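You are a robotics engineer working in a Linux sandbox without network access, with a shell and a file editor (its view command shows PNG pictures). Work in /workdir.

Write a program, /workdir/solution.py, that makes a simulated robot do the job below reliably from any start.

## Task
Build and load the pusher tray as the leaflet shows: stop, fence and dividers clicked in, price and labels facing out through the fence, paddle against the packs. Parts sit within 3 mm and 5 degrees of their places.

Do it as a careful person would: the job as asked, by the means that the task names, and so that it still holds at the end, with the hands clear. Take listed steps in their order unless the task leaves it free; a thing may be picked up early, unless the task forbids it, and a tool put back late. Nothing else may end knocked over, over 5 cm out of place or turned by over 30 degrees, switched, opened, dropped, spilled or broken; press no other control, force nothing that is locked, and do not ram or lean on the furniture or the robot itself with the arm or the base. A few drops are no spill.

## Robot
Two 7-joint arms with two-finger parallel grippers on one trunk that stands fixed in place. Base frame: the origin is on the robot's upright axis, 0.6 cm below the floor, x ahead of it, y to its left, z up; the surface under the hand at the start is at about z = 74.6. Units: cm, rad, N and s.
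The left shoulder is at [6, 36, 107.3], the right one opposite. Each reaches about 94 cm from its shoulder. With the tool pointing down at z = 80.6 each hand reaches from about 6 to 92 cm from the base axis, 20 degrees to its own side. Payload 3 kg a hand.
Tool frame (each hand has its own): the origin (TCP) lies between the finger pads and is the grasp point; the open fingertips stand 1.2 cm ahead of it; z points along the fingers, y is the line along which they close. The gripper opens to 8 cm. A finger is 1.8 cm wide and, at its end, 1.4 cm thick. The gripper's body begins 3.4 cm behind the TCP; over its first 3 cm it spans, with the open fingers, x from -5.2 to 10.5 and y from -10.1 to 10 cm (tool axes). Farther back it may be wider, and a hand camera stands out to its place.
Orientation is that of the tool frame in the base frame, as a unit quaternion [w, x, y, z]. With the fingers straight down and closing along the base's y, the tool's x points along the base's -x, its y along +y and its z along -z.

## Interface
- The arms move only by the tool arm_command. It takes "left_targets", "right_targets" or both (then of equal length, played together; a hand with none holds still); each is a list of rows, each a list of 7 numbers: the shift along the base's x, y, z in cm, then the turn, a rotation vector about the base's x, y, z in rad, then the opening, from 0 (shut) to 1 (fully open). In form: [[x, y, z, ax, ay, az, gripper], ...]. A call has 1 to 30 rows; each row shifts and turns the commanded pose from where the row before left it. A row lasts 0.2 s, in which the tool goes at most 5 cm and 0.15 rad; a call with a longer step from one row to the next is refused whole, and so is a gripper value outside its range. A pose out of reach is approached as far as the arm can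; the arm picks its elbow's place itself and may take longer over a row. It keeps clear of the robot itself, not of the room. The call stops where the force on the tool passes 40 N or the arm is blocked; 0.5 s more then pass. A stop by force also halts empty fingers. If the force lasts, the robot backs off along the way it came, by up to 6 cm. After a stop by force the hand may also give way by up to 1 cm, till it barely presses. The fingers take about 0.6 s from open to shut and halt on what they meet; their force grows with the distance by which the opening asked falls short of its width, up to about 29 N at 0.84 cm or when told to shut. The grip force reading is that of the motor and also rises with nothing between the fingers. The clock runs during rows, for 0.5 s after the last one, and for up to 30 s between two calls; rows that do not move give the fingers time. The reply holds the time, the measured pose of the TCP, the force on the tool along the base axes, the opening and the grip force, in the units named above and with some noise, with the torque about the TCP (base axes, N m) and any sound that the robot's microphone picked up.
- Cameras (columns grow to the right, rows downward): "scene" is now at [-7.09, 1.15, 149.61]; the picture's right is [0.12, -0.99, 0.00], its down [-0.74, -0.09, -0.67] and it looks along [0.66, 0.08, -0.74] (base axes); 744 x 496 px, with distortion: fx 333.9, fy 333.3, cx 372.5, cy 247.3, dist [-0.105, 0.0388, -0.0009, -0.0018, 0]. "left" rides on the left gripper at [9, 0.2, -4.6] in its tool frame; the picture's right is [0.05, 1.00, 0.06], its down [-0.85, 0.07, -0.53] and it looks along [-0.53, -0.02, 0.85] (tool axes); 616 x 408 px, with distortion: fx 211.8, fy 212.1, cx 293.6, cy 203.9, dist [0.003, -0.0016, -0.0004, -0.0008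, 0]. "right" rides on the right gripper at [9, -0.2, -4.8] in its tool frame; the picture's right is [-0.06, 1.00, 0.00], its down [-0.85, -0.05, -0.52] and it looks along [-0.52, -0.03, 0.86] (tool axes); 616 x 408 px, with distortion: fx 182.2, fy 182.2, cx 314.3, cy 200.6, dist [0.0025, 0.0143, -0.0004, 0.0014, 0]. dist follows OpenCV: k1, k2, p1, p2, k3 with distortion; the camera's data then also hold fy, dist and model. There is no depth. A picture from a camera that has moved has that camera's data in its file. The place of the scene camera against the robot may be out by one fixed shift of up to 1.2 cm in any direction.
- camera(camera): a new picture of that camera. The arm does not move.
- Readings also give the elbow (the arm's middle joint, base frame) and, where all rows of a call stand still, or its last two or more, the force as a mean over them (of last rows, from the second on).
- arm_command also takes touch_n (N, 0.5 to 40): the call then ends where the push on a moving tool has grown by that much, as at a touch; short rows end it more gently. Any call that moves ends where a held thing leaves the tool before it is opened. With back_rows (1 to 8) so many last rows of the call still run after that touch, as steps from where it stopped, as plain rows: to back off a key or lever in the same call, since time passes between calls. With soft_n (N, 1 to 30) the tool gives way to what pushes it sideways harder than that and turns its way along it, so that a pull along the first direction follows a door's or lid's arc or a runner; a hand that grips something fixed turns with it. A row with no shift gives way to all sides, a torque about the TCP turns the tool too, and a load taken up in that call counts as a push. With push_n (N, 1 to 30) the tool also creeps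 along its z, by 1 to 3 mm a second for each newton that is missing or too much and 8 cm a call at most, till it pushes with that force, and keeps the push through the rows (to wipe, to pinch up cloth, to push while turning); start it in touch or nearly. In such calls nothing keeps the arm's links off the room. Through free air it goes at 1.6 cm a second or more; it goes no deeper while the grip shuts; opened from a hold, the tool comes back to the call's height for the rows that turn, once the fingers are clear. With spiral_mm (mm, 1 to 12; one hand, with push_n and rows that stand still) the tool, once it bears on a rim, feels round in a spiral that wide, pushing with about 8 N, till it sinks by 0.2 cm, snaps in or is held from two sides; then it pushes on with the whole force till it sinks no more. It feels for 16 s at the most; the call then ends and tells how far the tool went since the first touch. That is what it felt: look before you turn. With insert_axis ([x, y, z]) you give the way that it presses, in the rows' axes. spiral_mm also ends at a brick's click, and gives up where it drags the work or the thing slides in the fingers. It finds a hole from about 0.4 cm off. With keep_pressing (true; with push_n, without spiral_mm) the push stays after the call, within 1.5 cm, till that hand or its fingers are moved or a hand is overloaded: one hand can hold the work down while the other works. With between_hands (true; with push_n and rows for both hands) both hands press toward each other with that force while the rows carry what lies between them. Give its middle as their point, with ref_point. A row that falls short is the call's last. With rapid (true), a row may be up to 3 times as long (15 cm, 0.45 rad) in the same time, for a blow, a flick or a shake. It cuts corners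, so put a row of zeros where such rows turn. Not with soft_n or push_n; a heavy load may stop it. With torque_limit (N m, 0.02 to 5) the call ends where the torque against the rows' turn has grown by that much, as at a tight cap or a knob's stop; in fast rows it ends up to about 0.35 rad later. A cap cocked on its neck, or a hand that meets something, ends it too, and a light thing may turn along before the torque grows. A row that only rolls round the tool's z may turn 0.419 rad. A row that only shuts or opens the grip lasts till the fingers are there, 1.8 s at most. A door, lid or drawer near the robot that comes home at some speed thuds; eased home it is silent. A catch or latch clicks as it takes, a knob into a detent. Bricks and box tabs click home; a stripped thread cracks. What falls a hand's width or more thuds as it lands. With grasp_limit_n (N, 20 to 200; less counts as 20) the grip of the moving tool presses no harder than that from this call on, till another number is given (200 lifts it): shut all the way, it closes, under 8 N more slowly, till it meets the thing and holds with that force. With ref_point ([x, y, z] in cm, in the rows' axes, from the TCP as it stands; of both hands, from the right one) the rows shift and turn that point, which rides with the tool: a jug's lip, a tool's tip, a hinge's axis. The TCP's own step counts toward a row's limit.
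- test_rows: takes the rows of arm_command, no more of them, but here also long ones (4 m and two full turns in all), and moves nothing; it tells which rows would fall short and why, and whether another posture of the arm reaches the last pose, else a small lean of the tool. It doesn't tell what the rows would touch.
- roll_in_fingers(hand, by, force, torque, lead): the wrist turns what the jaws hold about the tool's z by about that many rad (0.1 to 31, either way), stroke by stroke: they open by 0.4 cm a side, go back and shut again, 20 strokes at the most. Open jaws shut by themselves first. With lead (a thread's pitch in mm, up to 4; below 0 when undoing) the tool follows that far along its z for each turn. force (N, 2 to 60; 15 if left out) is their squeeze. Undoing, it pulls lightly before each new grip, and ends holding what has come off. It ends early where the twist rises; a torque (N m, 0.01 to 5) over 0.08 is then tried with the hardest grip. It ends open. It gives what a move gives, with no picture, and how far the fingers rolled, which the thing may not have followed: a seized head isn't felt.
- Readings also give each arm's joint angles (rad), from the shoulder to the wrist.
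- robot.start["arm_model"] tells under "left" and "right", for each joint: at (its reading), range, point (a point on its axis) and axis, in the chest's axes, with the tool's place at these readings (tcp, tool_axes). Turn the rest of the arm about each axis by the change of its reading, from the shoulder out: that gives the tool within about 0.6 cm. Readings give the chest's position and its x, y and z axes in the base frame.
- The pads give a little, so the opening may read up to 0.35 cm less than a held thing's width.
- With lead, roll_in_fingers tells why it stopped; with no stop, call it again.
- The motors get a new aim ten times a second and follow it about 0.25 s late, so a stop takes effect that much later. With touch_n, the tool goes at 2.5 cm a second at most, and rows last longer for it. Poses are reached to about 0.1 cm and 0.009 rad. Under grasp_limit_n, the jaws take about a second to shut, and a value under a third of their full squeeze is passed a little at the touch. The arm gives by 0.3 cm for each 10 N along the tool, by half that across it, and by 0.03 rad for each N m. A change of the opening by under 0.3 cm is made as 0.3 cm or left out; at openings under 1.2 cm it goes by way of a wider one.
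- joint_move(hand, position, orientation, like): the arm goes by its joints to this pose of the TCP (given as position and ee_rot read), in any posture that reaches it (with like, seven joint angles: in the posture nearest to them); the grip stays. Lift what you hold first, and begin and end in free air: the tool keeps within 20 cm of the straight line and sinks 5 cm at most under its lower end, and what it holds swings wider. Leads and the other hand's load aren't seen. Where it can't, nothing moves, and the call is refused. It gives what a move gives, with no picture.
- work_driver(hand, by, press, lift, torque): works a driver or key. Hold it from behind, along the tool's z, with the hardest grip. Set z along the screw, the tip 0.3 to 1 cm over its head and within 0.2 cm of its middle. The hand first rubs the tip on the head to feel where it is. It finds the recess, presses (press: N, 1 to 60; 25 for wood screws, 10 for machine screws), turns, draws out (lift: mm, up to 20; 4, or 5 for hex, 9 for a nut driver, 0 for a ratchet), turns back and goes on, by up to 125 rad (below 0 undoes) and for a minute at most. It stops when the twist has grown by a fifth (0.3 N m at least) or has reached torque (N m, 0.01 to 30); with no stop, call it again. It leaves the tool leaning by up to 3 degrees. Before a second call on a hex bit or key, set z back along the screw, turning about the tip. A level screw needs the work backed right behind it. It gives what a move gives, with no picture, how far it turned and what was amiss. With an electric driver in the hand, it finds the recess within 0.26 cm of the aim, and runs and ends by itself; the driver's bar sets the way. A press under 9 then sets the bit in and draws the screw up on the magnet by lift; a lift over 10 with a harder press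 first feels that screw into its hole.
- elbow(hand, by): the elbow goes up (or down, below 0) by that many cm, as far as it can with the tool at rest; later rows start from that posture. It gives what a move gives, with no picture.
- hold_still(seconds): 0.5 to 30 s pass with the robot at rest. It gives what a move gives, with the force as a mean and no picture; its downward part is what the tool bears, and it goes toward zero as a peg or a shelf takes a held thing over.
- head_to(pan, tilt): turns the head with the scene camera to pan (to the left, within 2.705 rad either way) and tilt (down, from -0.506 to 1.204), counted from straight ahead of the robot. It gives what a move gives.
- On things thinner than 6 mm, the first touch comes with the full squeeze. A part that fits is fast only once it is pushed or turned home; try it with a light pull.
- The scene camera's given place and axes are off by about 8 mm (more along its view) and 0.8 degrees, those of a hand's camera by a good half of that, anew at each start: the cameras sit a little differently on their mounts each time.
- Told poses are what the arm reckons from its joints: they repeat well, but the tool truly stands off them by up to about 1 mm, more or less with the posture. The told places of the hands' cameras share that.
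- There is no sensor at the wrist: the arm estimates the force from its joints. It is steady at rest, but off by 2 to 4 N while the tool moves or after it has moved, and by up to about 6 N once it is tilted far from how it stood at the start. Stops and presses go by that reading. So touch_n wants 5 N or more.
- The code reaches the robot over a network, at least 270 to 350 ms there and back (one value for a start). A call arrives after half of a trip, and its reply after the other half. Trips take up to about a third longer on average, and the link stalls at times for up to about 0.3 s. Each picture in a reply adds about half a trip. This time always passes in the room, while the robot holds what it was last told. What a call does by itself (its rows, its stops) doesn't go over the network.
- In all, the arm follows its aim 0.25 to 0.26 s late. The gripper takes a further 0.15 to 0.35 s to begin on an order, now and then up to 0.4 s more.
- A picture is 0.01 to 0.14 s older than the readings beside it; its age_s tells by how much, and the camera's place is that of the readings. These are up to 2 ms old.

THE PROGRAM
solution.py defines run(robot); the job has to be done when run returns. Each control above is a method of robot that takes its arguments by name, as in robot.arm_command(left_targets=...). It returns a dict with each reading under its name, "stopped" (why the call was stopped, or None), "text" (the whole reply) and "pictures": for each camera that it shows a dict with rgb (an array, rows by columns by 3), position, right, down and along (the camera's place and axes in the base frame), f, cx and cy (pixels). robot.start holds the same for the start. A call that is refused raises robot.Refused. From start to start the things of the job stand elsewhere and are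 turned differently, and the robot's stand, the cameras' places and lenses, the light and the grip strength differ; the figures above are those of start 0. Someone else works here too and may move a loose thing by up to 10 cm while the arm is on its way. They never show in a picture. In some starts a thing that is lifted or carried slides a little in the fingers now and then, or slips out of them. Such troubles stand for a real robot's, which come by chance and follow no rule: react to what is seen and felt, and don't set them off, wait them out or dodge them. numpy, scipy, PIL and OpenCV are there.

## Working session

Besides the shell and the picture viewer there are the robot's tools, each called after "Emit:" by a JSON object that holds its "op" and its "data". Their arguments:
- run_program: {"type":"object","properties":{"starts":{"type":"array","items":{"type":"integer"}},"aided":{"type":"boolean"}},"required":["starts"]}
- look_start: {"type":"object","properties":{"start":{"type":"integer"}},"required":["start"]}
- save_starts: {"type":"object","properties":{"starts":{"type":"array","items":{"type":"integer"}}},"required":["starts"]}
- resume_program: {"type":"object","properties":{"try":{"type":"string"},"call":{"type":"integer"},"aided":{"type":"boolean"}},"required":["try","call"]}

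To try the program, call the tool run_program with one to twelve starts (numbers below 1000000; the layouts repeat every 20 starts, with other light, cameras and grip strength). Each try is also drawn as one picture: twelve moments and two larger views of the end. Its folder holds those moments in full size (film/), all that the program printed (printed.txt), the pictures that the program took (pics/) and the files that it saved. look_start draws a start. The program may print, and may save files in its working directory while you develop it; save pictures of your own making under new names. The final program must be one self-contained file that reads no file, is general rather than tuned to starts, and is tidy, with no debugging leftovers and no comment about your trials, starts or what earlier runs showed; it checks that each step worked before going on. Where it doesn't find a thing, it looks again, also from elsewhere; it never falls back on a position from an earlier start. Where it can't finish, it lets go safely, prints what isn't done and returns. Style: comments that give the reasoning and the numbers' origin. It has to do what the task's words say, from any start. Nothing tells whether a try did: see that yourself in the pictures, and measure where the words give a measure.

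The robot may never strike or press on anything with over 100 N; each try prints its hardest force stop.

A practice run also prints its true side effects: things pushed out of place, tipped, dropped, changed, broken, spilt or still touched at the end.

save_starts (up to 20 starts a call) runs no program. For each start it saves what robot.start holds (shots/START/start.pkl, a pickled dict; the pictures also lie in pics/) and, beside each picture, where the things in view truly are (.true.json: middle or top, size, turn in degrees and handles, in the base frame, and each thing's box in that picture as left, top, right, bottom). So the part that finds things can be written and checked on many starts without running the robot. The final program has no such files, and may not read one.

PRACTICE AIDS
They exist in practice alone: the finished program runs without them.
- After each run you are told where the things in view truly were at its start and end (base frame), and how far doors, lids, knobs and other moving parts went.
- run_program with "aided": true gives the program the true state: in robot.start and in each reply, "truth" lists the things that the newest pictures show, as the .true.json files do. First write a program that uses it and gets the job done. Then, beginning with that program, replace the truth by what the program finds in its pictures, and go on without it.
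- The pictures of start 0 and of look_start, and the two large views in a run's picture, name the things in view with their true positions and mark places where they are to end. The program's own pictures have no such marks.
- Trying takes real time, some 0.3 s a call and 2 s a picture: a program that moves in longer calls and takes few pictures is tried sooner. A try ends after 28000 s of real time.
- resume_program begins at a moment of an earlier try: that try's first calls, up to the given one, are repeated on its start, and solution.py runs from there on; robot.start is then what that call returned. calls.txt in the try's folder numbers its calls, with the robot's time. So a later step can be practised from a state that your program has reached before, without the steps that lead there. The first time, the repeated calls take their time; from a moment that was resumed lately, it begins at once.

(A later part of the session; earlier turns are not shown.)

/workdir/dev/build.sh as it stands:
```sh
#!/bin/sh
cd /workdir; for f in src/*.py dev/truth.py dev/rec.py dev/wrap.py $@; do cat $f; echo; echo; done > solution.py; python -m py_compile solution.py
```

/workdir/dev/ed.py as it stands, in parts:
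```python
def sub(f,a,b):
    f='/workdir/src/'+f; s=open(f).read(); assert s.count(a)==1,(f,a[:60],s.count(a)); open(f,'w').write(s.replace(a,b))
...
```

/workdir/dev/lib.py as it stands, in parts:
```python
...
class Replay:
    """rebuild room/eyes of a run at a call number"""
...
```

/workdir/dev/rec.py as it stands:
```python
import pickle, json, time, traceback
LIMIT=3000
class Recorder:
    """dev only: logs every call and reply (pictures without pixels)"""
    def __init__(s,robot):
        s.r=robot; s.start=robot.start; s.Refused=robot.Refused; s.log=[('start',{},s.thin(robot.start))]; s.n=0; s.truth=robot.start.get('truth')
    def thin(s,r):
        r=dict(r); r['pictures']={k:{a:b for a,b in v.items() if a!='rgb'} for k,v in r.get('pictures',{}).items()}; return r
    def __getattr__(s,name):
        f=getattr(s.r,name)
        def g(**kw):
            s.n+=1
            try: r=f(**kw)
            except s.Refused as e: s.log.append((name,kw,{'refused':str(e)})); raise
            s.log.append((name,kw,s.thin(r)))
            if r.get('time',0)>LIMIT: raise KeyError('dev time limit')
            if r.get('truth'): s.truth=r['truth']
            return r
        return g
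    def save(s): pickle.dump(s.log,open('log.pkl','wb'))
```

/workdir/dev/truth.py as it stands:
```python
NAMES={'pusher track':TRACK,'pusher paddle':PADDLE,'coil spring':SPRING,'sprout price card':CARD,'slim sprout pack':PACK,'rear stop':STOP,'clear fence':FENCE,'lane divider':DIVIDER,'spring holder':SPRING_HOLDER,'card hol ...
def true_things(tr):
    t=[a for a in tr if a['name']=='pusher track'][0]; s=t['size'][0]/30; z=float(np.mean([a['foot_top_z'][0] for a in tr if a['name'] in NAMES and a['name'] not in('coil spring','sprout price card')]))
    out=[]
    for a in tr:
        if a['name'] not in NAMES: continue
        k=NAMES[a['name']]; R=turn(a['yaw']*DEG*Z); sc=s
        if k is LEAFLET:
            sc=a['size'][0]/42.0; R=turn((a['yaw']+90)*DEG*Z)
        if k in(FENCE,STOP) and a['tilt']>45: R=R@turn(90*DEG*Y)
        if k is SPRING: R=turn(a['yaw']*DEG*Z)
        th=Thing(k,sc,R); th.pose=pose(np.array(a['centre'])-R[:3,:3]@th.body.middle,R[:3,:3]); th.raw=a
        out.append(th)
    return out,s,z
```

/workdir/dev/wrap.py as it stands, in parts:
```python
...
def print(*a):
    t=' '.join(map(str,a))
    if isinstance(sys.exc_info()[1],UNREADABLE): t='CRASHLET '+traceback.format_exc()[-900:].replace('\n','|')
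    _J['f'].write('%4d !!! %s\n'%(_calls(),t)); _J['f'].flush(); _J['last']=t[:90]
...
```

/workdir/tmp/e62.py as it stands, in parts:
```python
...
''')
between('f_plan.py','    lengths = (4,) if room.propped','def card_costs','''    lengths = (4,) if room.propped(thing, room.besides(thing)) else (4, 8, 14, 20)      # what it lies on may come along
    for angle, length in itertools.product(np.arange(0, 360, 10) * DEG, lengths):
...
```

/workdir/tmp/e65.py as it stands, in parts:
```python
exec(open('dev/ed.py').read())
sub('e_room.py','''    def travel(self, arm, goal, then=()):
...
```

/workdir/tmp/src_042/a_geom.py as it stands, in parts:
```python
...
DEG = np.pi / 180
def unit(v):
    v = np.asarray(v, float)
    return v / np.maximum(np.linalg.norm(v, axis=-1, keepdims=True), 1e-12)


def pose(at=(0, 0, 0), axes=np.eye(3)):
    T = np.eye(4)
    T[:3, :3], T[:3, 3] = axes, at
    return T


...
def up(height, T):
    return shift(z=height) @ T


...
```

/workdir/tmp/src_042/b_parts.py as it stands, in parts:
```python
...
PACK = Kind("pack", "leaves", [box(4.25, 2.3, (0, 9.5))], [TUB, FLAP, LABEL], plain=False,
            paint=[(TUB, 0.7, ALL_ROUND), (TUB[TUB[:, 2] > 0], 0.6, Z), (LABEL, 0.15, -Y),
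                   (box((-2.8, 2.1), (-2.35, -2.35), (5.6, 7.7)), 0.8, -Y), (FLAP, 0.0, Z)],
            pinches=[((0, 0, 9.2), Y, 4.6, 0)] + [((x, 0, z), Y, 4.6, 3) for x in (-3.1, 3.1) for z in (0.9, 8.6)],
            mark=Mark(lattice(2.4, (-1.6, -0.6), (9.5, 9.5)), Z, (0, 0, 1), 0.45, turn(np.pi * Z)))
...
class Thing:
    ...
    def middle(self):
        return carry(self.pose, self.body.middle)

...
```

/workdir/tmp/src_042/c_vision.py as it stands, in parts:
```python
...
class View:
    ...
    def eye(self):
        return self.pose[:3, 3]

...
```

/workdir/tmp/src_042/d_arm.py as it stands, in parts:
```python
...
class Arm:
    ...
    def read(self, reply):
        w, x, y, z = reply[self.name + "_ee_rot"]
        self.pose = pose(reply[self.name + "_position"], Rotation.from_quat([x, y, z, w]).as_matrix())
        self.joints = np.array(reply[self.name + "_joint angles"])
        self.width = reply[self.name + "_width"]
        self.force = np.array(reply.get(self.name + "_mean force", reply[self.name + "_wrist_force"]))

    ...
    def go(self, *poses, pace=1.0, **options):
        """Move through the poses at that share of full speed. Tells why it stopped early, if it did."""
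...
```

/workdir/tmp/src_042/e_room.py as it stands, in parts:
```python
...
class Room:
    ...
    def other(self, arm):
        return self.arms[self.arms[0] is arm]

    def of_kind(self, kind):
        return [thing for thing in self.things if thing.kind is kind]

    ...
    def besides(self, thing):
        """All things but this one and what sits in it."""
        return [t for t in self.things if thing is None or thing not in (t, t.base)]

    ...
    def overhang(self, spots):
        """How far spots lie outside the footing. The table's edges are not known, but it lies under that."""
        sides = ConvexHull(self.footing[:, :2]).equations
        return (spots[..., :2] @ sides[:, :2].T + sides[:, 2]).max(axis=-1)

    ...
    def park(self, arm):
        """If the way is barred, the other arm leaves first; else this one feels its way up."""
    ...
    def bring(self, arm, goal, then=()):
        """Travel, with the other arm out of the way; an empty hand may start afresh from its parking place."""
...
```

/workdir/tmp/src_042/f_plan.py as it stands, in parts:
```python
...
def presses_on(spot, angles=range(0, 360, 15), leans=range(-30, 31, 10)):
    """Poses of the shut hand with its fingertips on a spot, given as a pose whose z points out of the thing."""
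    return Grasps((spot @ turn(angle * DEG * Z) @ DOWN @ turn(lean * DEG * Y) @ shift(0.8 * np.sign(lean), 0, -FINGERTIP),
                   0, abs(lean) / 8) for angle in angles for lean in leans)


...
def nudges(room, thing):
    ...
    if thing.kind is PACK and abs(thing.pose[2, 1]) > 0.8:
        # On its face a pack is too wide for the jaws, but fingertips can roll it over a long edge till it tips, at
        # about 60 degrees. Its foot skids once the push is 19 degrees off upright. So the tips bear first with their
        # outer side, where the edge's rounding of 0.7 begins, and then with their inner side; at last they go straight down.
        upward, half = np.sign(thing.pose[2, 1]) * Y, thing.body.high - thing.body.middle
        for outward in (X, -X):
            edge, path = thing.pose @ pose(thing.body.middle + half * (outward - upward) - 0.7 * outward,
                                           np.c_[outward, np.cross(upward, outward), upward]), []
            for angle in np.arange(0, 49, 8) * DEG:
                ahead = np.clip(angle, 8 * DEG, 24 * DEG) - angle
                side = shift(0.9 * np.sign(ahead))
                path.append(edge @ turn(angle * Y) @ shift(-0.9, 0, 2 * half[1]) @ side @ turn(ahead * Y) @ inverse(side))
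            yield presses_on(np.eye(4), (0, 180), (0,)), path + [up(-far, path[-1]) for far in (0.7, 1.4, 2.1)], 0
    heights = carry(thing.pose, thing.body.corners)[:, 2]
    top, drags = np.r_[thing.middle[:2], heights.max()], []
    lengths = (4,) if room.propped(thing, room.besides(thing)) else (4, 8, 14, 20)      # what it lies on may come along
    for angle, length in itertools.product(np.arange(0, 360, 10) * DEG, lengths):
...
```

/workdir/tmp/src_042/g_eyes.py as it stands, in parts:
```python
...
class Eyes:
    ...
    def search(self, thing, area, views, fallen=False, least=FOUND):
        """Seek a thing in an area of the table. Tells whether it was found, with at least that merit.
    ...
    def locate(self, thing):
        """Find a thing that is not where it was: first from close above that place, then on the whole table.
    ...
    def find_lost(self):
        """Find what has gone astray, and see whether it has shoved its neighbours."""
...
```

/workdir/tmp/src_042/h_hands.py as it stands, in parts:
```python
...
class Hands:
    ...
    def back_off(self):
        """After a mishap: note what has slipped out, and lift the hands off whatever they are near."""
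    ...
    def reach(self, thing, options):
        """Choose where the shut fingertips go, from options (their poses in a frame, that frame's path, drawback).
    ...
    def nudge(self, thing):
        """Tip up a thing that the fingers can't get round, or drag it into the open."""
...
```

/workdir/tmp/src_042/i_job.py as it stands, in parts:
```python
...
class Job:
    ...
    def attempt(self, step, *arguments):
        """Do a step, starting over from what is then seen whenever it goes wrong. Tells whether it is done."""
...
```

View /workdir/tmp/m.png

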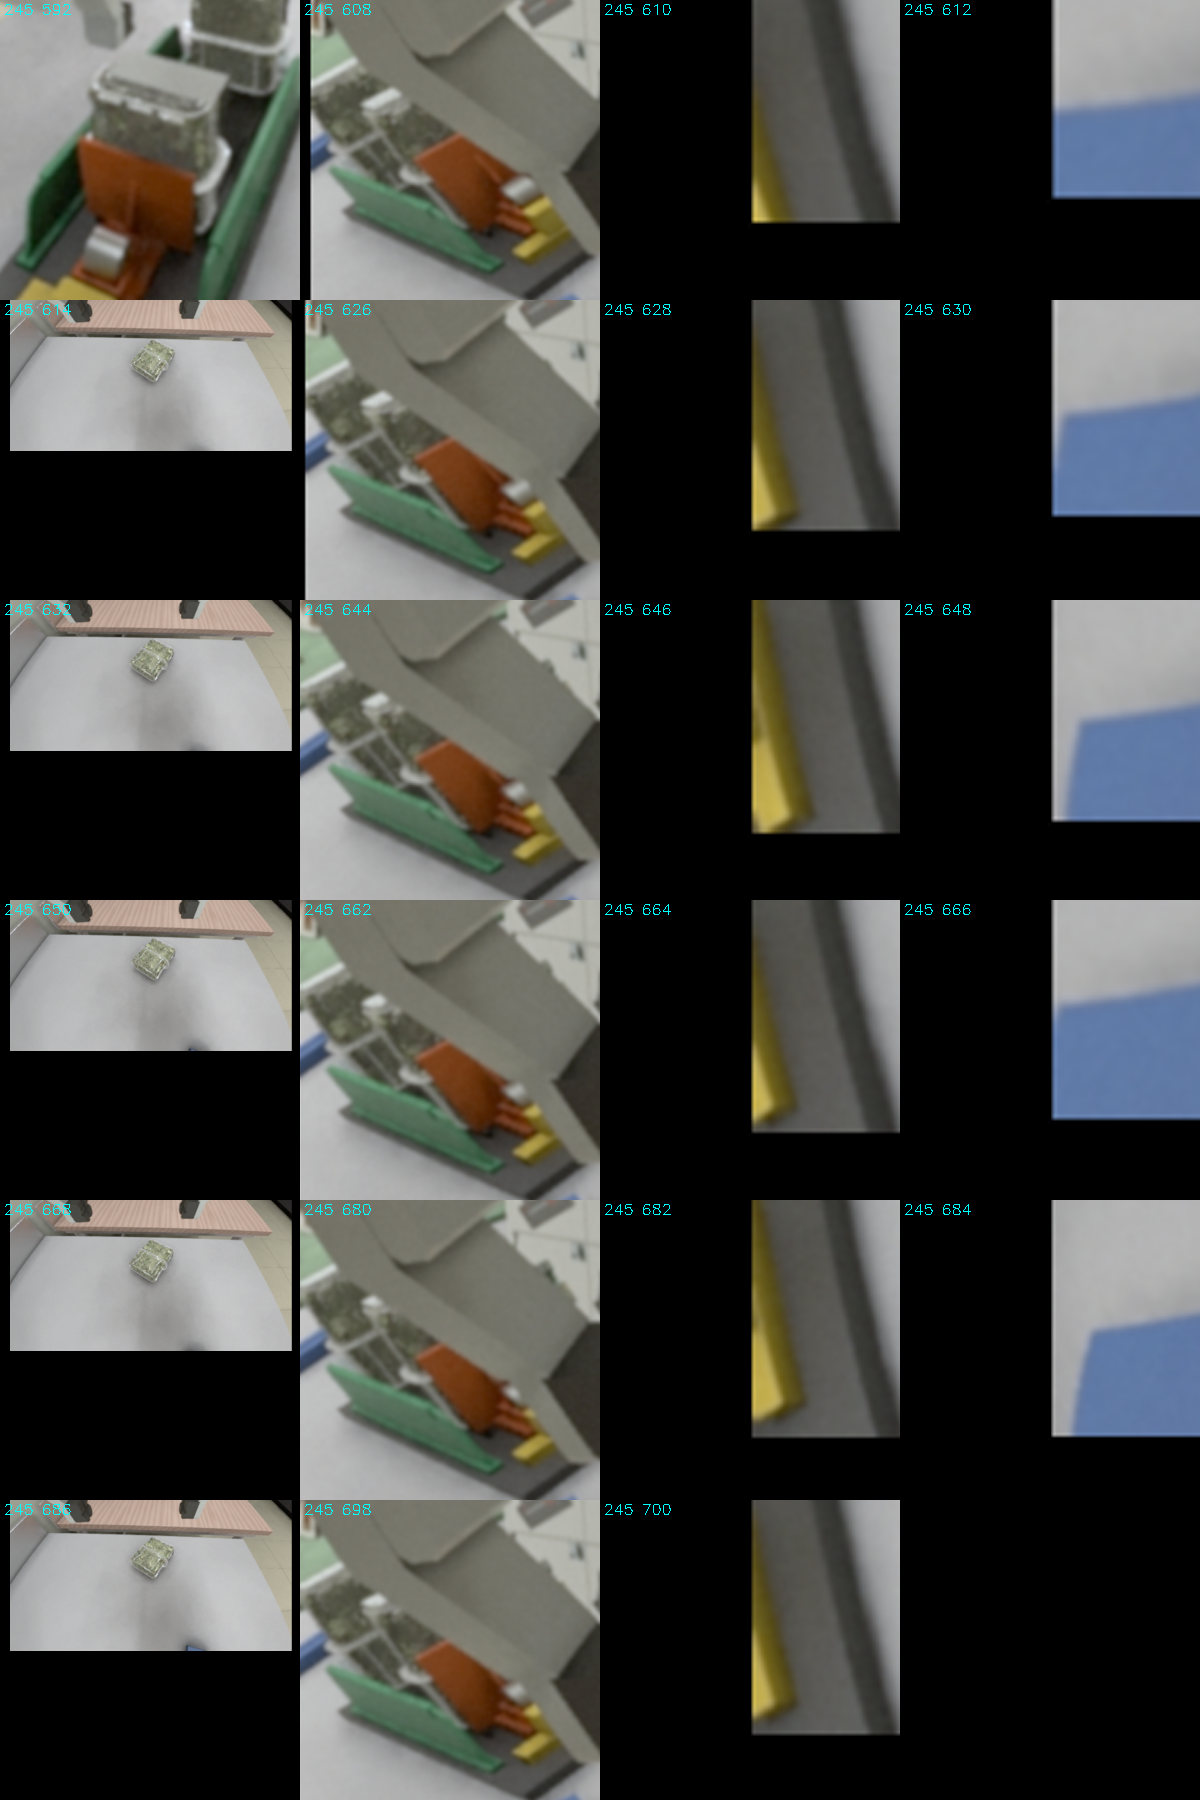

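```bash
cd /workdir; cat > tmp/t61.py <<'EOF'
exec(open('dev/lib.py').read())
r=Replay('042:245')
for n in list(range(595,602))+list(range(616,622))+list(range(744,749))+list(range(481,486)):
    nm,kw,rep=r.calls[n]
    for s in('left','right'):
        if s+'_targets' in kw or kw.get('hand')==s:
            print(n,nm,s,len(kw.get(s+'_targets',[])),np.array(rep[s+'_position']),np.array(rep[s+'_wrist_force']),round(rep['time'],1),str(rep['stopped'])[:70],rep.get('heard'),np.array(rep[s+'_joint angles']))
for n,(nm,kw,rep) in enumerate(r.calls):
    if rep.get('stopped') and ('40' in rep['stopped'] or 'force' in rep['stopped']): print(n,rep['stopped'][:110])
last=None
for n,(nm,kw,rep) in enumerate(r.calls):
    if n>590 and nm=='camera':
        for a in rep.get('truth') or []:
            if 'pack' in a['name'] and a['centre'][2]<79.5:
                if last!=a['centre']: print(n,{k:v for k,v in a.items() if k not in('box','name')})
                last=a['centre']
EOF
OMP_NUM_THREADS=1 python tmp/t61.py | cut -c1-230
```

```text
595 joint_move right 0 [ 74.36 -58.52  81.8 ] [ 1.1  1.7 -0.4] 1308.3 None None [-0.32  0.79 -0.    1.6  -0.02  0.61 -3.03]
596 arm_command right 6 [ 74.25 -58.53  79.77] [0.8 0.7 1.7] 1310.7 None None [-0.32  0.83  0.    1.6  -0.03  0.57 -3.03]
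597 arm_command right 11 [ 74.36 -58.49  79.39] [2.  0.5 1.8] 1313.1 stopped in row 8 (right hand): the force on the tool changed by as muc None [-0.32  0.84  0.    1.59 -0.03  0.57 -3.03]
598 arm_command right 9 [ 74.34 -58.49  79.39] [ 1.1 -0.1  0.5] 1314.7 stopped in row 4 (right hand): the force on the tool changed by as muc None [-0.32  0.84  0.01  1.59 -0.03  0.57 -3.03]
599 arm_command right 22 [ 70.72 -56.91  78.57] [-0.4  0.9 -0.3] 1320.2 stopped in row 22 (right hand): the force on the tool passed its limit None [-0.27  0.75 -0.06  1.97 -0.09 -0.03 -2.93]
600 arm_command right 4 [ 69.47 -56.38  81.45] [ 0.   0.  -0.2] 1321.8 None None [-0.26  0.66 -0.06  2.04 -0.11 -0.01 -2.92]
601 arm_command right 3 [ 69.48 -56.44  86.36] [-0.3  0.5 -0.5] 1323.3 None None [-0.28  0.54 -0.04  2.08 -0.13  0.07 -2.92]
616 joint_move right 0 [ 73.89 -58.33  81.8 ] [ 0.   0.8 -0.9] 1383.9 None None [-0.31  0.78 -0.01  1.63 -0.01  0.6   0.11]
617 arm_command right 6 [ 73.87 -58.22  79.83] [ 0.1 -0.4 -0.9] 1386.3 None None [-0.3   0.81 -0.01  1.62 -0.01  0.57  0.11]
618 arm_command right 12 [ 73.87 -58.25  79.41] [-0.5  0.3  0.3] 1388.8 stopped in row 8 (right hand): the force on the tool changed by as muc None [-0.3   0.82 -0.01  1.62 -0.01  0.56  0.11]
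619 arm_command right 8 [ 73.86 -58.26  79.42] [ 0.5  0.2 -0.1] 1390.6 stopped in row 5 (right hand): the force on the tool changed by as muc None [-0.3   0.82 -0.01  1.62 -0.01  0.56  0.11]
620 arm_command right 22 [ 70.18 -56.66  78.46] [-0.5  1.  -1.2] 1396.0 stopped in row 22 (right hand): the force on the tool passed its limit None [-0.25  0.74 -0.07  1.99 -0.02 -0.05  0.15]
621 arm_command right 4 [ 68.89 -56.14  81.29] [-0.4  1.2 -0.4] 1397.7 None None [-0.24  0.65 -0.07  2.07 -0.02 -0.03  0.15]
744 arm_command right 11 [ 73.7  -57.31  79.39] [0.  0.9 0.7] 1862.5 stopped in row 8 (right hand): the force on the tool changed by as muc None [-0.31  0.81  0.01  1.64 -0.07  0.56  0.2 ]
745 arm_command right 8 [ 73.68 -57.28  79.4 ] [-0.8  1.1  2.5] 1864.3 stopped in row 4 (right hand): the force on the tool changed by as muc None [-0.31  0.81  0.01  1.64 -0.06  0.56  0.2 ]
746 arm_command right 22 [ 69.73 -55.38  76.2 ] [-1.2  1.4  2.6] 1869.5 None None [-0.18  0.78 -0.12  1.97 -0.11 -0.02  0.31]
747 arm_command right 4 [ 68.68 -54.88  78.94] [-0.4  1.2 -0.2] 1871.1 None None [-0.17  0.69 -0.13  2.05 -0.11 -0.01  0.31]
748 arm_command right 4 [ 68.75 -54.86  86.22] [-0.8  1.   0.9] 1872.8 None None [-0.17  0.52 -0.13  2.1  -0.11  0.12  0.29]
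481 arm_command right 11 [ 41.91 -13.79  79.36] [1.6 0.7 0.7] 1032.3 stopped in row 7 (right hand): the force on the tool changed by as muc None [ 0.57  0.28 -0.03  2.59 -0.39  0.34 -0.87]
482 arm_command right 8 [ 41.9  -13.77  79.36] [0.6 0.4 1.3] 1034.0 stopped in row 4 (right hand): the force on the tool changed by as muc None [ 0.57  0.28 -0.02  2.59 -0.39  0.34 -0.87]
483 arm_command right 22 [40.91 -9.61 76.18] [-0.7 -0.3  0.3] 1039.3 None None [ 0.81  0.45 -0.09  2.39 -0.59  0.61 -0.52]
484 arm_command right 4 [40.64 -8.41 78.84] [ 0.4  0.1 -1.5] 1040.9 None None [ 0.81  0.38 -0.06  2.39 -0.55  0.68 -0.55]
485 arm_command right 4 [40.59 -8.46 86.13] [-0.7  2.7  0.8] 1042.5 None None [ 0.8   0.19 -0.02  2.42 -0.48  0.83 -0.63]
69 stopped in row 9 (right hand): the force on the tool changed by as much as was asked; the commanded pose now l
70 stopped in row 4 (right hand): the force on the tool changed by as much as was asked; the commanded pose now l
152 stopped in row 7 (right hand): the force on the tool changed by as much as was asked; the commanded pose now l
153 stopped in row 3 (right hand): the force on the tool changed by as much as was asked; the commanded pose now l
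185 stopped in row 11 (left hand): the force on the tool changed by as much as was asked; the commanded pose now l
186 stopped in row 4 (left hand): the force on the tool changed by as much as was asked; the commanded pose now li
197 stopped in row 4 (left hand): the force on the tool changed by as much as was asked; the commanded pose now li
198 stopped in row 5 (left hand): the force on the tool changed by as much as was asked; the commanded pose now li
199 stopped in row 5 (left hand): the force on the tool changed by as much as was asked; the commanded pose now li
235 stopped in row 8 (right hand): the force on the tool changed by as much as was asked; the commanded pose now l
236 stopped in row 7 (right hand): the force on the tool changed by as much as was asked; the commanded pose now l
237 stopped in row 4 (right hand): the force on the tool changed by as much as was asked; the commanded pose now l
248 stopped in row 6 (right hand): the force on the tool changed by as much as was asked; the commanded pose now l
249 stopped in row 4 (right hand): the force on the tool changed by as much as was asked; the commanded pose now l
316 stopped in row 9 (right hand): the force on the tool changed by as much as was asked; the commanded pose now l
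319 stopped in row 7 (right hand): the force on the tool changed by as much as was asked; the commanded pose now l
320 stopped in row 4 (right hand): the force on the tool changed by as much as was asked; the commanded pose now l
362 stopped in row 10 (right hand): the force on the tool changed by as much as was asked; the commanded pose now 
363 stopped in row 5 (right hand): the force on the tool changed by as much as was asked; the commanded pose now l
370 stopped in row 7 (right hand): the force on the tool changed by as much as was asked; the commanded pose now l
371 stopped in row 5 (right hand): the force on the tool changed by as much as was asked; the commanded pose now l
413 stopped in row 13 (left hand): the force on the tool changed by as much as was asked; the commanded pose now l
414 stopped in row 4 (left hand): the force on the tool changed by as much as was asked; the commanded pose now li
421 stopped in row 6 (left hand): the force on the tool changed by as much as was asked; the commanded pose now li
422 stopped in row 5 (left hand): the force on the tool changed by as much as was asked; the commanded pose now li
481 stopped in row 7 (right hand): the force on the tool changed by as much as was asked; the commanded pose now l
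482 stopped in row 4 (right hand): the force on the tool changed by as much as was asked; the commanded pose now l
532 stopped in row 7 (left hand): the force on the tool changed by as much as was asked; the commanded pose now li
533 stopped in row 5 (left hand): the force on the tool changed by as much as was asked; the commanded pose now li
578 stopped in row 10 (left hand): the force on the tool changed by as much as was asked; the commanded pose now l
579 stopped in row 4 (left hand): the force on the tool changed by as much as was asked; the commanded pose now li
580 stopped in row 7 (left hand): the force on the tool changed by as much as was asked; the commanded pose now li
581 stopped in row 3 (left hand): the force on the tool changed by as much as was asked; the commanded pose now li
597 stopped in row 8 (right hand): the force on the tool changed by as much as was asked; the commanded pose now l
598 stopped in row 4 (right hand): the force on the tool changed by as much as was asked; the commanded pose now l
599 stopped in row 22 (right hand): the force on the tool passed its limit at 45 N (the readings are from after th
618 stopped in row 8 (right hand): the force on the tool changed by as much as was asked; the commanded pose now l
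619 stopped in row 5 (right hand): the force on the tool changed by as much as was asked; the commanded pose now l
620 stopped in row 22 (right hand): the force on the tool passed its limit at 43 N (the readings are from after th
636 stopped in row 8 (right hand): the force on the tool changed by as much as was asked; the commanded pose now l
637 stopped in row 4 (right hand): the force on the tool changed by as much as was asked; the commanded pose now l
638 stopped in row 22 (right hand): the force on the tool passed its limit at 44 N (the readings are from after th
654 stopped in row 9 (right hand): the force on the tool changed by as much as was asked; the commanded pose now l
655 stopped in row 5 (right hand): the force on the tool changed by as much as was asked; the commanded pose now l
656 stopped in row 22 (right hand): the force on the tool passed its limit at 45 N (the readings are from after th
672 stopped in row 8 (right hand): the force on the tool changed by as much as was asked; the commanded pose now l
673 stopped in row 4 (right hand): the force on the tool changed by as much as was asked; the commanded pose now l
674 stopped in row 22 (right hand): the force on the tool passed its limit at 43 N (the readings are from after th
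690 stopped in row 8 (right hand): the force on the tool changed by as much as was asked; the commanded pose now l
691 stopped in row 4 (right hand): the force on the tool changed by as much as was asked; the commanded pose now l
692 stopped in row 22 (right hand): the force on the tool passed its limit at 45 N (the readings are from after th
708 stopped in row 8 (right hand): the force on the tool changed by as much as was asked; the commanded pose now l
709 stopped in row 4 (right hand): the force on the tool changed by as much as was asked; the commanded pose now l
710 stopped in row 22 (right hand): the force on the tool passed its limit at 45 N (the readings are from after th
726 stopped in row 6 (right hand): the force on the tool changed by as much as was asked; the commanded pose now l
727 stopped in row 5 (right hand): the force on the tool changed by as much as was asked; the commanded pose now l
728 stopped in row 22 (right hand): the force on the tool passed its limit at 44 N (the readings are from after th
744 stopped in row 8 (right hand): the force on the tool changed by as much as was asked; the commanded pose now l
745 stopped in row 4 (right hand): the force on the tool changed by as much as was asked; the commanded pose now l
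776 stopped in row 10 (right hand): the force on the tool changed by as much as was asked; the commanded pose now 
777 stopped in row 4 (right hand): the force on the tool changed by as much as was asked; the commanded pose now l
812 stopped in row 7 (left hand): the force on the tool changed by as much as was asked; the commanded pose now li
813 stopped in row 4 (left hand): the force on the tool changed by as much as was asked; the commanded pose now li
814 stopped in row 4 (left hand): the force on the tool changed by as much as was asked; the commanded pose now li
591 {'centre': [76.7, -59.6, 75.6], 'size': [8.6, 4.7, 9.7], 'yaw': -24.0, 'tilt': 90, 'foot_top_z': [73.3, 77.9]}
608 {'centre': [76.5, -59.4, 75.6], 'size': [8.6, 4.7, 9.7], 'yaw': -23.0, 'tilt': 90, 'foot_top_z': [73.3, 77.9]}
626 {'centre': [76.4, -59.3, 75.6], 'size': [8.6, 4.7, 9.7], 'yaw': -23.0, 'tilt': 90, 'foot_top_z': [73.3, 77.9]}
644 {'centre': [76.1, -59.1, 75.6], 'size': [8.6, 4.7, 9.7], 'yaw': -23.0, 'tilt': 90, 'foot_top_z': [73.3, 77.9]}
662 {'centre': [75.9, -59.0, 75.6], 'size': [8.6, 4.7, 9.7], 'yaw': -21.0, 'tilt': 90, 'foot_top_z': [73.3, 77.9]}
680 {'centre': [76.0, -59.0, 75.6], 'size': [8.6, 4.7, 9.7], 'yaw': -23.0, 'tilt': 90, 'foot_top_z': [73.3, 77.9]}
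716 {'centre': [76.1, -59.1, 75.6], 'size': [8.6, 4.7, 9.7], 'yaw': -26.0, 'tilt': 90, 'foot_top_z': [73.3, 77.9]}
734 {'centre': [76.0, -59.0, 75.6], 'size': [8.6, 4.7, 9.7], 'yaw': -26.0, 'tilt': 90, 'foot_top_z': [73.3, 77.9]}
752 {'centre': [72.6, -57.6, 77.5], 'size': [8.6, 4.7, 9.7], 'yaw': -117.0, 'tilt': 93, 'foot_top_z': [73.0, 82.0]}
785 {'centre': [41.5, 9.3, 77.5], 'size': [8.6, 4.7, 9.7], 'yaw': -89.0, 'tilt': 93, 'foot_top_z': [73.0, 82.0]}
800 {'centre': [47.2, -3.3, 75.6], 'size': [8.6, 4.7, 9.7], 'yaw': -89.0, 'tilt': 90, 'foot_top_z': [73.3, 77.9]}
824 {'centre': [47.1, -6.9, 77.5], 'size': [8.6, 4.7, 9.7], 'yaw': 1.0, 'tilt': 93, 'foot_top_z': [73.0, 82.0]}
853 {'centre': [13.5, -15.2, 6.9], 'size': [8.6, 4.7, 9.7], 'yaw': 131.0, 'tilt': 90, 'foot_top_z': [4.6, 9.3]}
```

```bash
cd /workdir && cat > tmp/t62.py <<'EOF'
import glob,pickle,re,numpy as np,sys
for d in sorted(glob.glob('runs/0*')):
    if int(d.split('/')[1][:3])<int(sys.argv[1]): continue
    try: L=open(d+'/notes.txt').read().splitlines()
    except: continue
    idx=[i for i,l in enumerate(L) if re.search(r'nudged +pack',l)]
    if not idx: continue
    log=[l for l in pickle.load(open(d+'/log.pkl','rb')) if l[0]!='test_rows']
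    out=[]
    for i in idx:
        w=L[i].split(); n=int(w[0]); rep=log[n][2]
        if float(w[5])<0.1: out.append(f'{n}:drag'); continue
        nxt=next((l for l in L[i:] if re.search(r'search +pack',l)),'')
        t=re.search(r't(\d+)\)',nxt)
        out.append(f"{n}:{'JAM' if rep.get('stopped') else ''}t{t.group(1) if t else '?'}")
    print(d[5:],' '.join(out))
EOF
python tmp/t62.py 30; sed -n '/def go(/,/def set_opening/p' src/d_arm.py
```

```text
033_start3 685:t93
033_start6 571:t90 590:t90 609:t90 628:t90 647:t90 666:t90 684:t90 702:t90 720:t?
033_start7 554:drag 574:t90 594:JAMt90 613:JAMt90 632:t90 653:JAMt90 673:t93
    def go(self, *poses, pace=1.0, **options):
        """Move through the poses at that share of full speed. Tells why it stopped early, if it did."""
        rows = self.rows(poses, pace)
        for first in range(0, len(rows), ROWS):
            stopped = self.take_in(self.robot.arm_command(**{self.name + "_targets": rows[first:first + ROWS]}, **options))
            if stopped:
                return stopped
        self.aim = poses[-1]
        return None

    def swing(self, postures, goal):
        """Move by the joints through the postures, the last being the goal's. Tells why it stopped early, if it did.

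        Rows would leave the posture to the arm, whose shoulder then drifts till it turns over.
        """
        for posture, tool in zip(postures, [*self.forward(postures)[0][:-1], goal]):
            orientation = np.roll(Rotation.from_matrix(tool[:3, :3]).as_quat(), 1)
            try:
                stopped = self.take_in(self.robot.joint_move(hand=self.name, position=tool[:3, 3].tolist(),
                                                             orientation=orientation.tolist(), like=posture.tolist()))
            except self.robot.Refused:
                note("refused", None, None, *tool[:3, 3])  # DEV
                stopped = self.go(*self.forward(np.linspace(self.joints, posture, 9))[0][1:-1], tool, pace=0.6)
            if stopped:
                return stopped
            self.aim = tool
        return None

    def set_opening(self, opening, **options):Traceback (most recent call last):
  File "/workdir/tmp/t62.py", line 12, in <module>
    if float(w[5])<0.1: out.append(f'{n}:drag'); continue
             ~^^^
IndexError: list index out of range
```

```bash
cd /workdir && sed -i "s/if float(w\[5\])<0.1/if len(w)>5 and float(w[5])<0.1/" tmp/t62.py && python tmp/t62.py 34; ls runs | tail -50 | tr '\n' ' '; sed -n '/def set_opening/,$p' src/d_arm.py; cat dev/mkres.py
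```

```text
034_start7 6:t93 40:JAMt90 60:t93 98:t93 135:JAMt90 155:t93
036_start205 627:t93
039_start217 584:drag 603:t93 632:drag 659:drag 727:JAMt?
040_start217 590:t93
042_start240 627:t93
042_start244 718:t93
042_start245 483:t93 599:JAMt90 620:JAMt90 638:JAMt90 656:JAMt90 674:JAMt90 692:JAMt90 710:JAMt90 728:JAMt90 746:t93 815:t93
042_start246 515:t90 533:t90 551:t90
042_start247 514:drag 533:drag 552:drag 639:t93
035_start208 035_start209 036_start203 036_start204 036_start205 037_start204 038_start204 039_start204 039_start210 039_start211 039_start212 039_start213 039_start214 039_start215 039_start216 039_start217 039_start218 039_start219 040_start213 040_start217 040_start218 040_start220 040_start221 040_start222 040_start223 040_start224 040_start225 040_start226 041_start227 041_start228 041_start229 041_start230 041_start231 041_start232 041_start233 041_start234 041_start235 041_start236 041_start237 041_start238 042_start239 042_start240 042_start241 042_start242 042_start243 042_start244 042_start245 042_start246 042_start247 042_start248     def set_opening(self, opening, **options):
        self.opening = opening
        return self.go(self.aim, **options)

    def aim_for(self, goal):
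        """What to command for that goal, given how far the tool now stands off its aim."""
        return stepped(self.aim, step_between(self.pose, goal))

    def settle(self, goal, within=0.03):
        """Take out the millimetre by which friction in the joints leaves the tool short of its aim."""
        for _ in range(5):
            distance, angle = apart(self.pose, goal)
            if max(distance, 8 * angle) < within or distance > 0.6:
                break
            self.go(stepped(self.aim, 0.8 * step_between(self.pose, goal)))

    def feel(self, goal, step=0.12, force=6):
        """Go toward the goal by that step a row, till something is touched. Tells whether it was."""
        for _ in range(4):
            before = self.pose
            if not self.go(goal, pace=step / ROW_CM, touch_n=force):
                return False
            # The force is only estimated, so a touch counts once the tool can't get on.
            if apart(before, self.pose)[0] < 0.1 or self.load and not self.holding():
                break
        return True
# mkres.py RUN:START call 'python body using job,room,hands,eyes' -> tmp/res.py (append to the dev build)
import sys,pickle,base64,zlib,glob
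d=glob.glob('/workdir/runs/'+sys.argv[1].replace(':','_start'))[0]; n=int(sys.argv[2])
log=pickle.load(open(d+'/log.pkl','rb')); st=[x for x in pickle.load(open(d+'/states.pkl','rb')) if x[1]==n][-1]
tr=[a for l in log for a in (l[2].get('truth') or []) if a['name']=='pusher track']
last=[l[2] for l in [l for l in log if l[0]!='test_rows'][:n+1] if 'left_position' in l[2]][-1]
blob=base64.b64encode(zlib.compress(pickle.dumps((log[0][2],st,tr[:1],last))))
open('/workdir/tmp/res.py','w').write('''import base64,zlib
def _run(robot):
    s0,st,tr,last=pickle.loads(zlib.decompress(base64.b64decode(%r))); ix=st[3]; st=st[4]
    if tr: _J['tr']=tr[0]
    for k,p in s0['pictures'].items(): p['rgb']=np.zeros((496,744,3) if k=='scene' else (408,616,3))
    robot.start=s0; job=Job(robot); room=R=job.room; eyes=job.eyes; hands=job.hands
    K={k.name:k for k in globals().copy().values() if isinstance(k,Kind)}
    R.things=[Thing(K[k],sc,p) for k,sc,p,b in st['things']]
    for t,x in zip(R.things,st['things']): t.base=None if x[3] is None else R.things[x[3]]
    R.table,R.footing,R.unseen=st['table'],st['footing'],st['unseen']
    for k,e in st['cams'].items(): eyes.cameras[k].error=e
    for a,(l,h,g,aim,o) in zip(R.arms,st['arms']):
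        a.load=None if l is None else R.things[l]; a.hold=h; a.gripped=g; a.aim=aim; a.opening=o; a.read(last)
    job.seats={R.things[i]:v for i,v in st['seats'].items()}; thing=None if ix is None else R.things[ix]
    %s
'''%(blob,sys.argv[3].replace('\n','\n    ')))
print('resume at call',st[0]-1)
```

```bash
cd /workdir && cat > tmp/e.py <<'EOF'
exec(open('dev/ed.py').read())
sub('f_plan.py','for angle in np.arange(0, 49, 8) * DEG:','for angle in np.arange(0, 57, 8) * DEG:')
EOF
python tmp/e.py && python dev/mkres.py 042:245 592 'pack=job.next_part(PACK)
def lay(k):
    # dev: knock the pack flat again by pushing its top over
    if abs(pack.pose[2,1])>0.8: return
    side=np.sign((np.array([52,-30,0])-pack.middle)@pack.pose[:3,1])*pack.pose[:3,1]; side=unit(side*[1,1,0])
    top=np.r_[pack.middle[:2],room.table+7.3]
    arm,tools=hands.reach(pack,[(presses_on(np.eye(4),leans=(0,)),[pose(top+side*f) for f in (-4.6,0,3)],0)])
    arm.opening=0; room.bring(arm,up(5,tools[0]),tools); arm.go(*tools,pace=0.2); arm.go(up(8,arm.aim),pace=0.4); eyes.locate(pack)
for k in range(7):
    try:
        lay(k); hands.nudge(pack); eyes.find_lost()
    except Trouble as t: print(t)
' && sh dev/build.sh tmp/res.py
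```

```text
resume at call 620
```

Emit:
{"op": "resume_program", "data": {"try": "042_start245", "call": 620, "aided": true}}

```text
start 245: the program ran to its end; ended at 1346 s after 20 calls; force stops 0; side effects: pt spring on the floor; picture: runs/043_start245/film.png
truly, at the start (base frame, cm): pusher track middle [66.4, -9.7, 74.3], turned -75.0 degrees; pusher paddle middle [69.6, -30.8, 76.9], turned -145.0 degrees; coil spring middle [62.9, -35.7, 75.3], turned 103.0 degrees; sprout price card middle [55.4, 25.0, 76.4], turned 28.0 degrees; slim sprout pack middle [57.1, 14.2, 78.1], turned 128.0 degrees; slim sprout pack middle [49.9, -35.4, 78.1], turned 121.0 degrees; slim sprout pack middle [55.8, 35.0, 78.1], turned -124.0 degrees; rear stop middle [81.0, -44.0, 74.1], turned 157.0 degrees; clear fence middle [42.1, 16.5, 73.9], turned -79.0 degrees; lane divider middle [45.7, -10.5, 76.0], turned -86.0 degrees; lane divider middle [54.0, -4.1, 76.0], turned -80.0 degrees; card holder middle [55.4, 24.9, 74.1], turned 28.0 degrees; spring holder middle [62.9, -35.7, 74.1], turned -80.0 degrees
truly, at the end (base frame, cm): pusher track middle [66.4, -9.7, 74.3], turned -74.0 degrees; pusher paddle middle [68.6, -17.9, 78.2], turned -75.0 degrees; coil spring middle [49.3, 64.1, 0.6], turned -100.0 degrees; sprout price card middle [62.7, 3.8, 78.1], turned -164.0 degrees; slim sprout pack middle [77.2, -65.7, 75.6], turned -28.0 degrees; slim sprout pack middle [56.2, -27.9, 76.2], turned -127.0 degrees; slim sprout pack middle [67.2, -12.8, 80.1], turned -164.0 degrees; rear stop middle [69.6, -21.3, 75.6], turned -75.0 degrees; clear fence middle [62.6, 3.8, 76.1], turned 106.0 degrees; lane divider middle [60.8, -10.0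, 76.6], turned -74.0 degrees; lane divider middle [71.3, -6.8, 76.9], turned -75.0 degrees; spring holder middle [63.3, -35.8, 74.1], turned -82.0 degrees; plum middle [41.3, 80.6, 76.3], turned 0.0 degrees; plum middle [48.0, 81.7, 76.3], turned 91.0 degrees; plum middle [46.8, 88.4, 76.3], turned -106.0 degrees
no hand can get at the pack
```

```bash
cd /workdir && cat runs/043_start245/notes.txt | cut -c1-140 | head -20; cat > tmp/tip.py <<'EOF'
def _run(robot):
    job=Job(robot); room=job.room; eyes=job.eyes; hands=job.hands
    job.attempt(job.survey)
    def lay(pack):
        if abs(pack.pose[2,1])>0.8: return
        opts=[]
        for s in (1,-1):
            side=unit(s*pack.pose[:3,1]*[1,1,0]); top=np.r_[pack.middle[:2],room.table+7.3*pack.scale]
            spot=np.r_[(top+8*side)[:2],room.table+2]
            gap=min(t.gap(spot) for t in room.besides(pack))
            opts.append((presses_on(np.eye(4),leans=(0,)),[pose(top+side*f) for f in (-4.8,0,3)],3*max(0,10-gap)+3*max(0,room.overhang(spot)+3)))
        arm,tools=hands.reach(pack,opts)
        arm.opening=0; room.park(room.other(arm)); room.bring(arm,up(5,tools[0]),tools); arm.go(*tools,pace=0.3); arm.go(up(8,arm.aim),pace=0.4); eyes.locate(pack)
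    packs=sorted(room.of_kind(PACK),key=lambda p:-min(t.gap(p.middle) for t in room.besides(p)))
    for pack in packs[:2]:
        for k in range(4):
            try:
                lay(pack); hands.nudge(pack); eyes.find_lost()
            except Trouble as t: print(t); hands.back_off(); room.lost=[]
EOF
sh dev/build.sh tmp/tip.py
```

```text
   0  1304 reach    pack          2.95
   5  1317 touch                  0.05 0.00 -0.75
   6  1322 nudged   pack          5.88 0.28 1.00 1.90 0.30
  19  1345 search   pack          sup 0.57 mer 0.75 err(0.16 -0.05 0.04|90 t90) 
  19  1345 reach    pack          inf
  19 !!! no hand can get at the pack
  19  1345 reach    pack          inf
  19 !!! no hand can get at the pack
  19  1345 reach    pack          inf
  19 !!! no hand can get at the pack
  19  1345 reach    pack          inf
  19 !!! no hand can get at the pack
  19  1345 reach    pack          inf
  19 !!! no hand can get at the pack
  19  1345 reach    pack          inf
  19 !!! no hand can get at the pack
  19  1345 END                    38.92
```

Emit:
{"op": "run_program", "data": {"starts": [245,7,217], "aided": true}}

```text
start 245: the program crashed; ended at 984 s after 299 calls; force stops 1, the hardest at 40 N; side effects: none; picture: runs/044_start245/film.png
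truly, at the start (base frame, cm): pusher track middle [66.4, -9.7, 74.3], turned -75.0 degrees; pusher paddle middle [69.6, -30.8, 76.9], turned -145.0 degrees; coil spring middle [62.9, -35.7, 75.3], turned 103.0 degrees; sprout price card middle [55.4, 25.0, 76.4], turned 28.0 degrees; slim sprout pack middle [57.1, 14.2, 78.1], turned 128.0 degrees; slim sprout pack middle [49.9, -35.4, 78.1], turned 121.0 degrees; slim sprout pack middle [55.8, 35.0, 78.1], turned -124.0 degrees; rear stop middle [81.0, -44.0, 74.1], turned 157.0 degrees; clear fence middle [42.1, 16.5, 73.9], turned -79.0 degrees; lane divider middle [45.7, -10.5, 76.0], turned -86.0 degrees; lane divider middle [54.0, -4.1, 76.0], turned -80.0 degrees; card holder middle [55.4, 24.9, 74.1], turned 28.0 degrees; spring holder middle [62.9, -35.7, 74.1], turned -80.0 degrees
truly, at the end (base frame, cm): pusher track middle [66.4, -9.7, 74.3], turned -75.0 degrees; pusher paddle middle [69.6, -30.8, 76.9], turned -145.0 degrees; coil spring middle [63.6, -35.5, 75.3], turned 96.0 degrees; sprout price card middle [55.4, 25.0, 76.4], turned 28.0 degrees; slim sprout pack middle [81.9, 20.9, 75.6], turned 135.0 degrees; slim sprout pack middle [51.2, -38.0, 77.5], turned -151.0 degrees; slim sprout pack middle [55.8, 35.0, 78.1], turned -124.0 degrees; rear stop middle [81.0, -44.0, 74.1], turned 157.0 degrees; clear fence middle [42.1, 16.5, 73.9], turned -79.0 degrees; lane divider middle [45.7, -10.5, 76.0], turned -86.0 degrees; lane divider middle [54.0, -4.1, 76.0], turned -80.0 degrees; leaflet middle [89.0, -8.2, 85.7], turned -75.0 degrees; card holder middle [55.4, 24.9, 74.1], turned 28.0 degrees
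Traceback (most recent call last):
  File "solution.py", line 2536, in run
    _print(_J['last'])
           ~~^^^^^^^^
KeyError: 'last'

start 7: the program crashed; ended at 847 s after 276 calls; force stops 1, the hardest at 40 N; side effects: none; picture: runs/044_start7/film.png
truly, at the start (base frame, cm): pusher track middle [48.0, -9.2, 74.1], turned -93.0 degrees; pusher paddle middle [51.7, -31.0, 76.8], turned 113.0 degrees; coil spring middle [40.5, -34.7, 75.2], turned 95.0 degrees; sprout price card middle [33.4, -34.8, 76.3], turned -68.0 degrees; slim sprout pack middle [55.5, 12.9, 78.0], turned 0.0 degrees; slim sprout pack middle [49.0, 22.0, 78.0], turned 23.0 degrees; slim sprout pack middle [57.9, 34.4, 78.0], turned -110.0 degrees; rear stop middle [32.6, 16.7, 74.0], turned -120.0 degrees; clear fence middle [60.3, -40.1, 73.7], turned 97.0 degrees; lane divider middle [28.0, -13.9, 75.9], turned -91.0 degrees; lane divider middle [32.4, -4.5, 75.9], turned -92.0 degrees; spring holder middle [40.5, -34.7, 74.0], turned -85.0 degrees; leaflet middle [71.5, -5.4, 85.5], turned -92.0 degrees; card holder middle [33.2, -34.8, 74.0], turned -68.0 degrees
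truly, at the end (base frame, cm): pusher track middle [48.0, -9.2, 74.1], turned -93.0 degrees; pusher paddle middle [51.7, -31.0, 76.8], turned 113.0 degrees; coil spring middle [40.5, -34.7, 75.2], turned 95.0 degrees; sprout price card middle [33.4, -34.8, 76.3], turned -68.0 degrees; slim sprout pack middle [64.4, 27.9, 75.5], turned 1.0 degrees; slim sprout pack middle [48.6, 23.4, 78.0], turned 41.0 degrees; slim sprout pack middle [51.0, 31.2, 77.4], turned -29.0 degrees; rear stop middle [32.6, 16.7, 74.0], turned -120.0 degrees; clear fence middle [60.3, -40.1, 73.7], turned 97.0 degrees; lane divider middle [28.0, -13.9, 75.9], turned -91.0 degrees; lane divider middle [32.4, -4.5, 75.9], turned -92.0 degrees; leaflet middle [71.5, -5.4, 85.5], turned -92.0 degrees
Traceback (most recent call last):
  File "solution.py", line 2536, in run
    _print(_J['last'])
           ~~^^^^^^^^
KeyError: 'last'

start 217: the program ran to its end; ended at 754 s after 242 calls; force stops 2, the hardest at 40 N; side effects: none; picture: runs/044_start217/film.png
truly, at the start (base frame, cm): pusher track middle [73.2, -13.0, 75.1], turned 76.0 degrees; pusher paddle middle [86.7, 16.7, 77.6], turned -80.0 degrees; coil spring middle [59.2, -35.1, 76.0], turned 48.0 degrees; sprout price card middle [50.3, -30.5, 77.1], turned -79.0 degrees; slim sprout pack middle [65.9, -42.2, 78.7], turned -143.0 degrees; slim sprout pack middle [72.6, 12.3, 78.7], turned -96.0 degrees; slim sprout pack middle [78.2, 35.2, 78.7], turned 133.0 degrees; rear stop middle [53.5, -57.7, 74.9], turned -96.0 degrees; clear fence middle [61.5, 9.0, 74.7], turned -21.0 degrees; lane divider middle [52.7, -11.6, 76.7], turned -93.0 degrees; lane divider middle [59.2, -10.4, 76.7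], turned -83.0 degrees; card holder middle [50.1, -30.5, 74.9], turned -79.0 degrees; spring holder middle [59.2, -35.1, 74.9], turned -132.0 degrees
truly, at the end (base frame, cm): pusher track middle [73.2, -13.0, 75.1], turned 76.0 degrees; pusher paddle middle [86.9, 16.8, 77.6], turned -76.0 degrees; coil spring middle [59.2, -35.1, 76.0], turned 48.0 degrees; sprout price card middle [50.3, -30.5, 77.1], turned -79.0 degrees; slim sprout pack middle [65.9, -42.2, 78.7], turned -143.0 degrees; slim sprout pack middle [81.0, 8.0, 78.1], turned 174.0 degrees; slim sprout pack middle [77.3, 33.1, 78.1], turned 45.0 degrees; rear stop middle [53.5, -57.7, 74.9], turned -96.0 degrees; clear fence middle [61.5, 9.0, 74.7], turned -21.0 degrees; lane divider middle [52.7, -11.6, 76.7], turned -93.0 degrees; lane divider middle [59.2, -10.4, 76.7], turned -83.0 degrees; leaflet middle [96.7, -19.0, 88.3], turned -104.0 degrees
no hand can get at the pack
```

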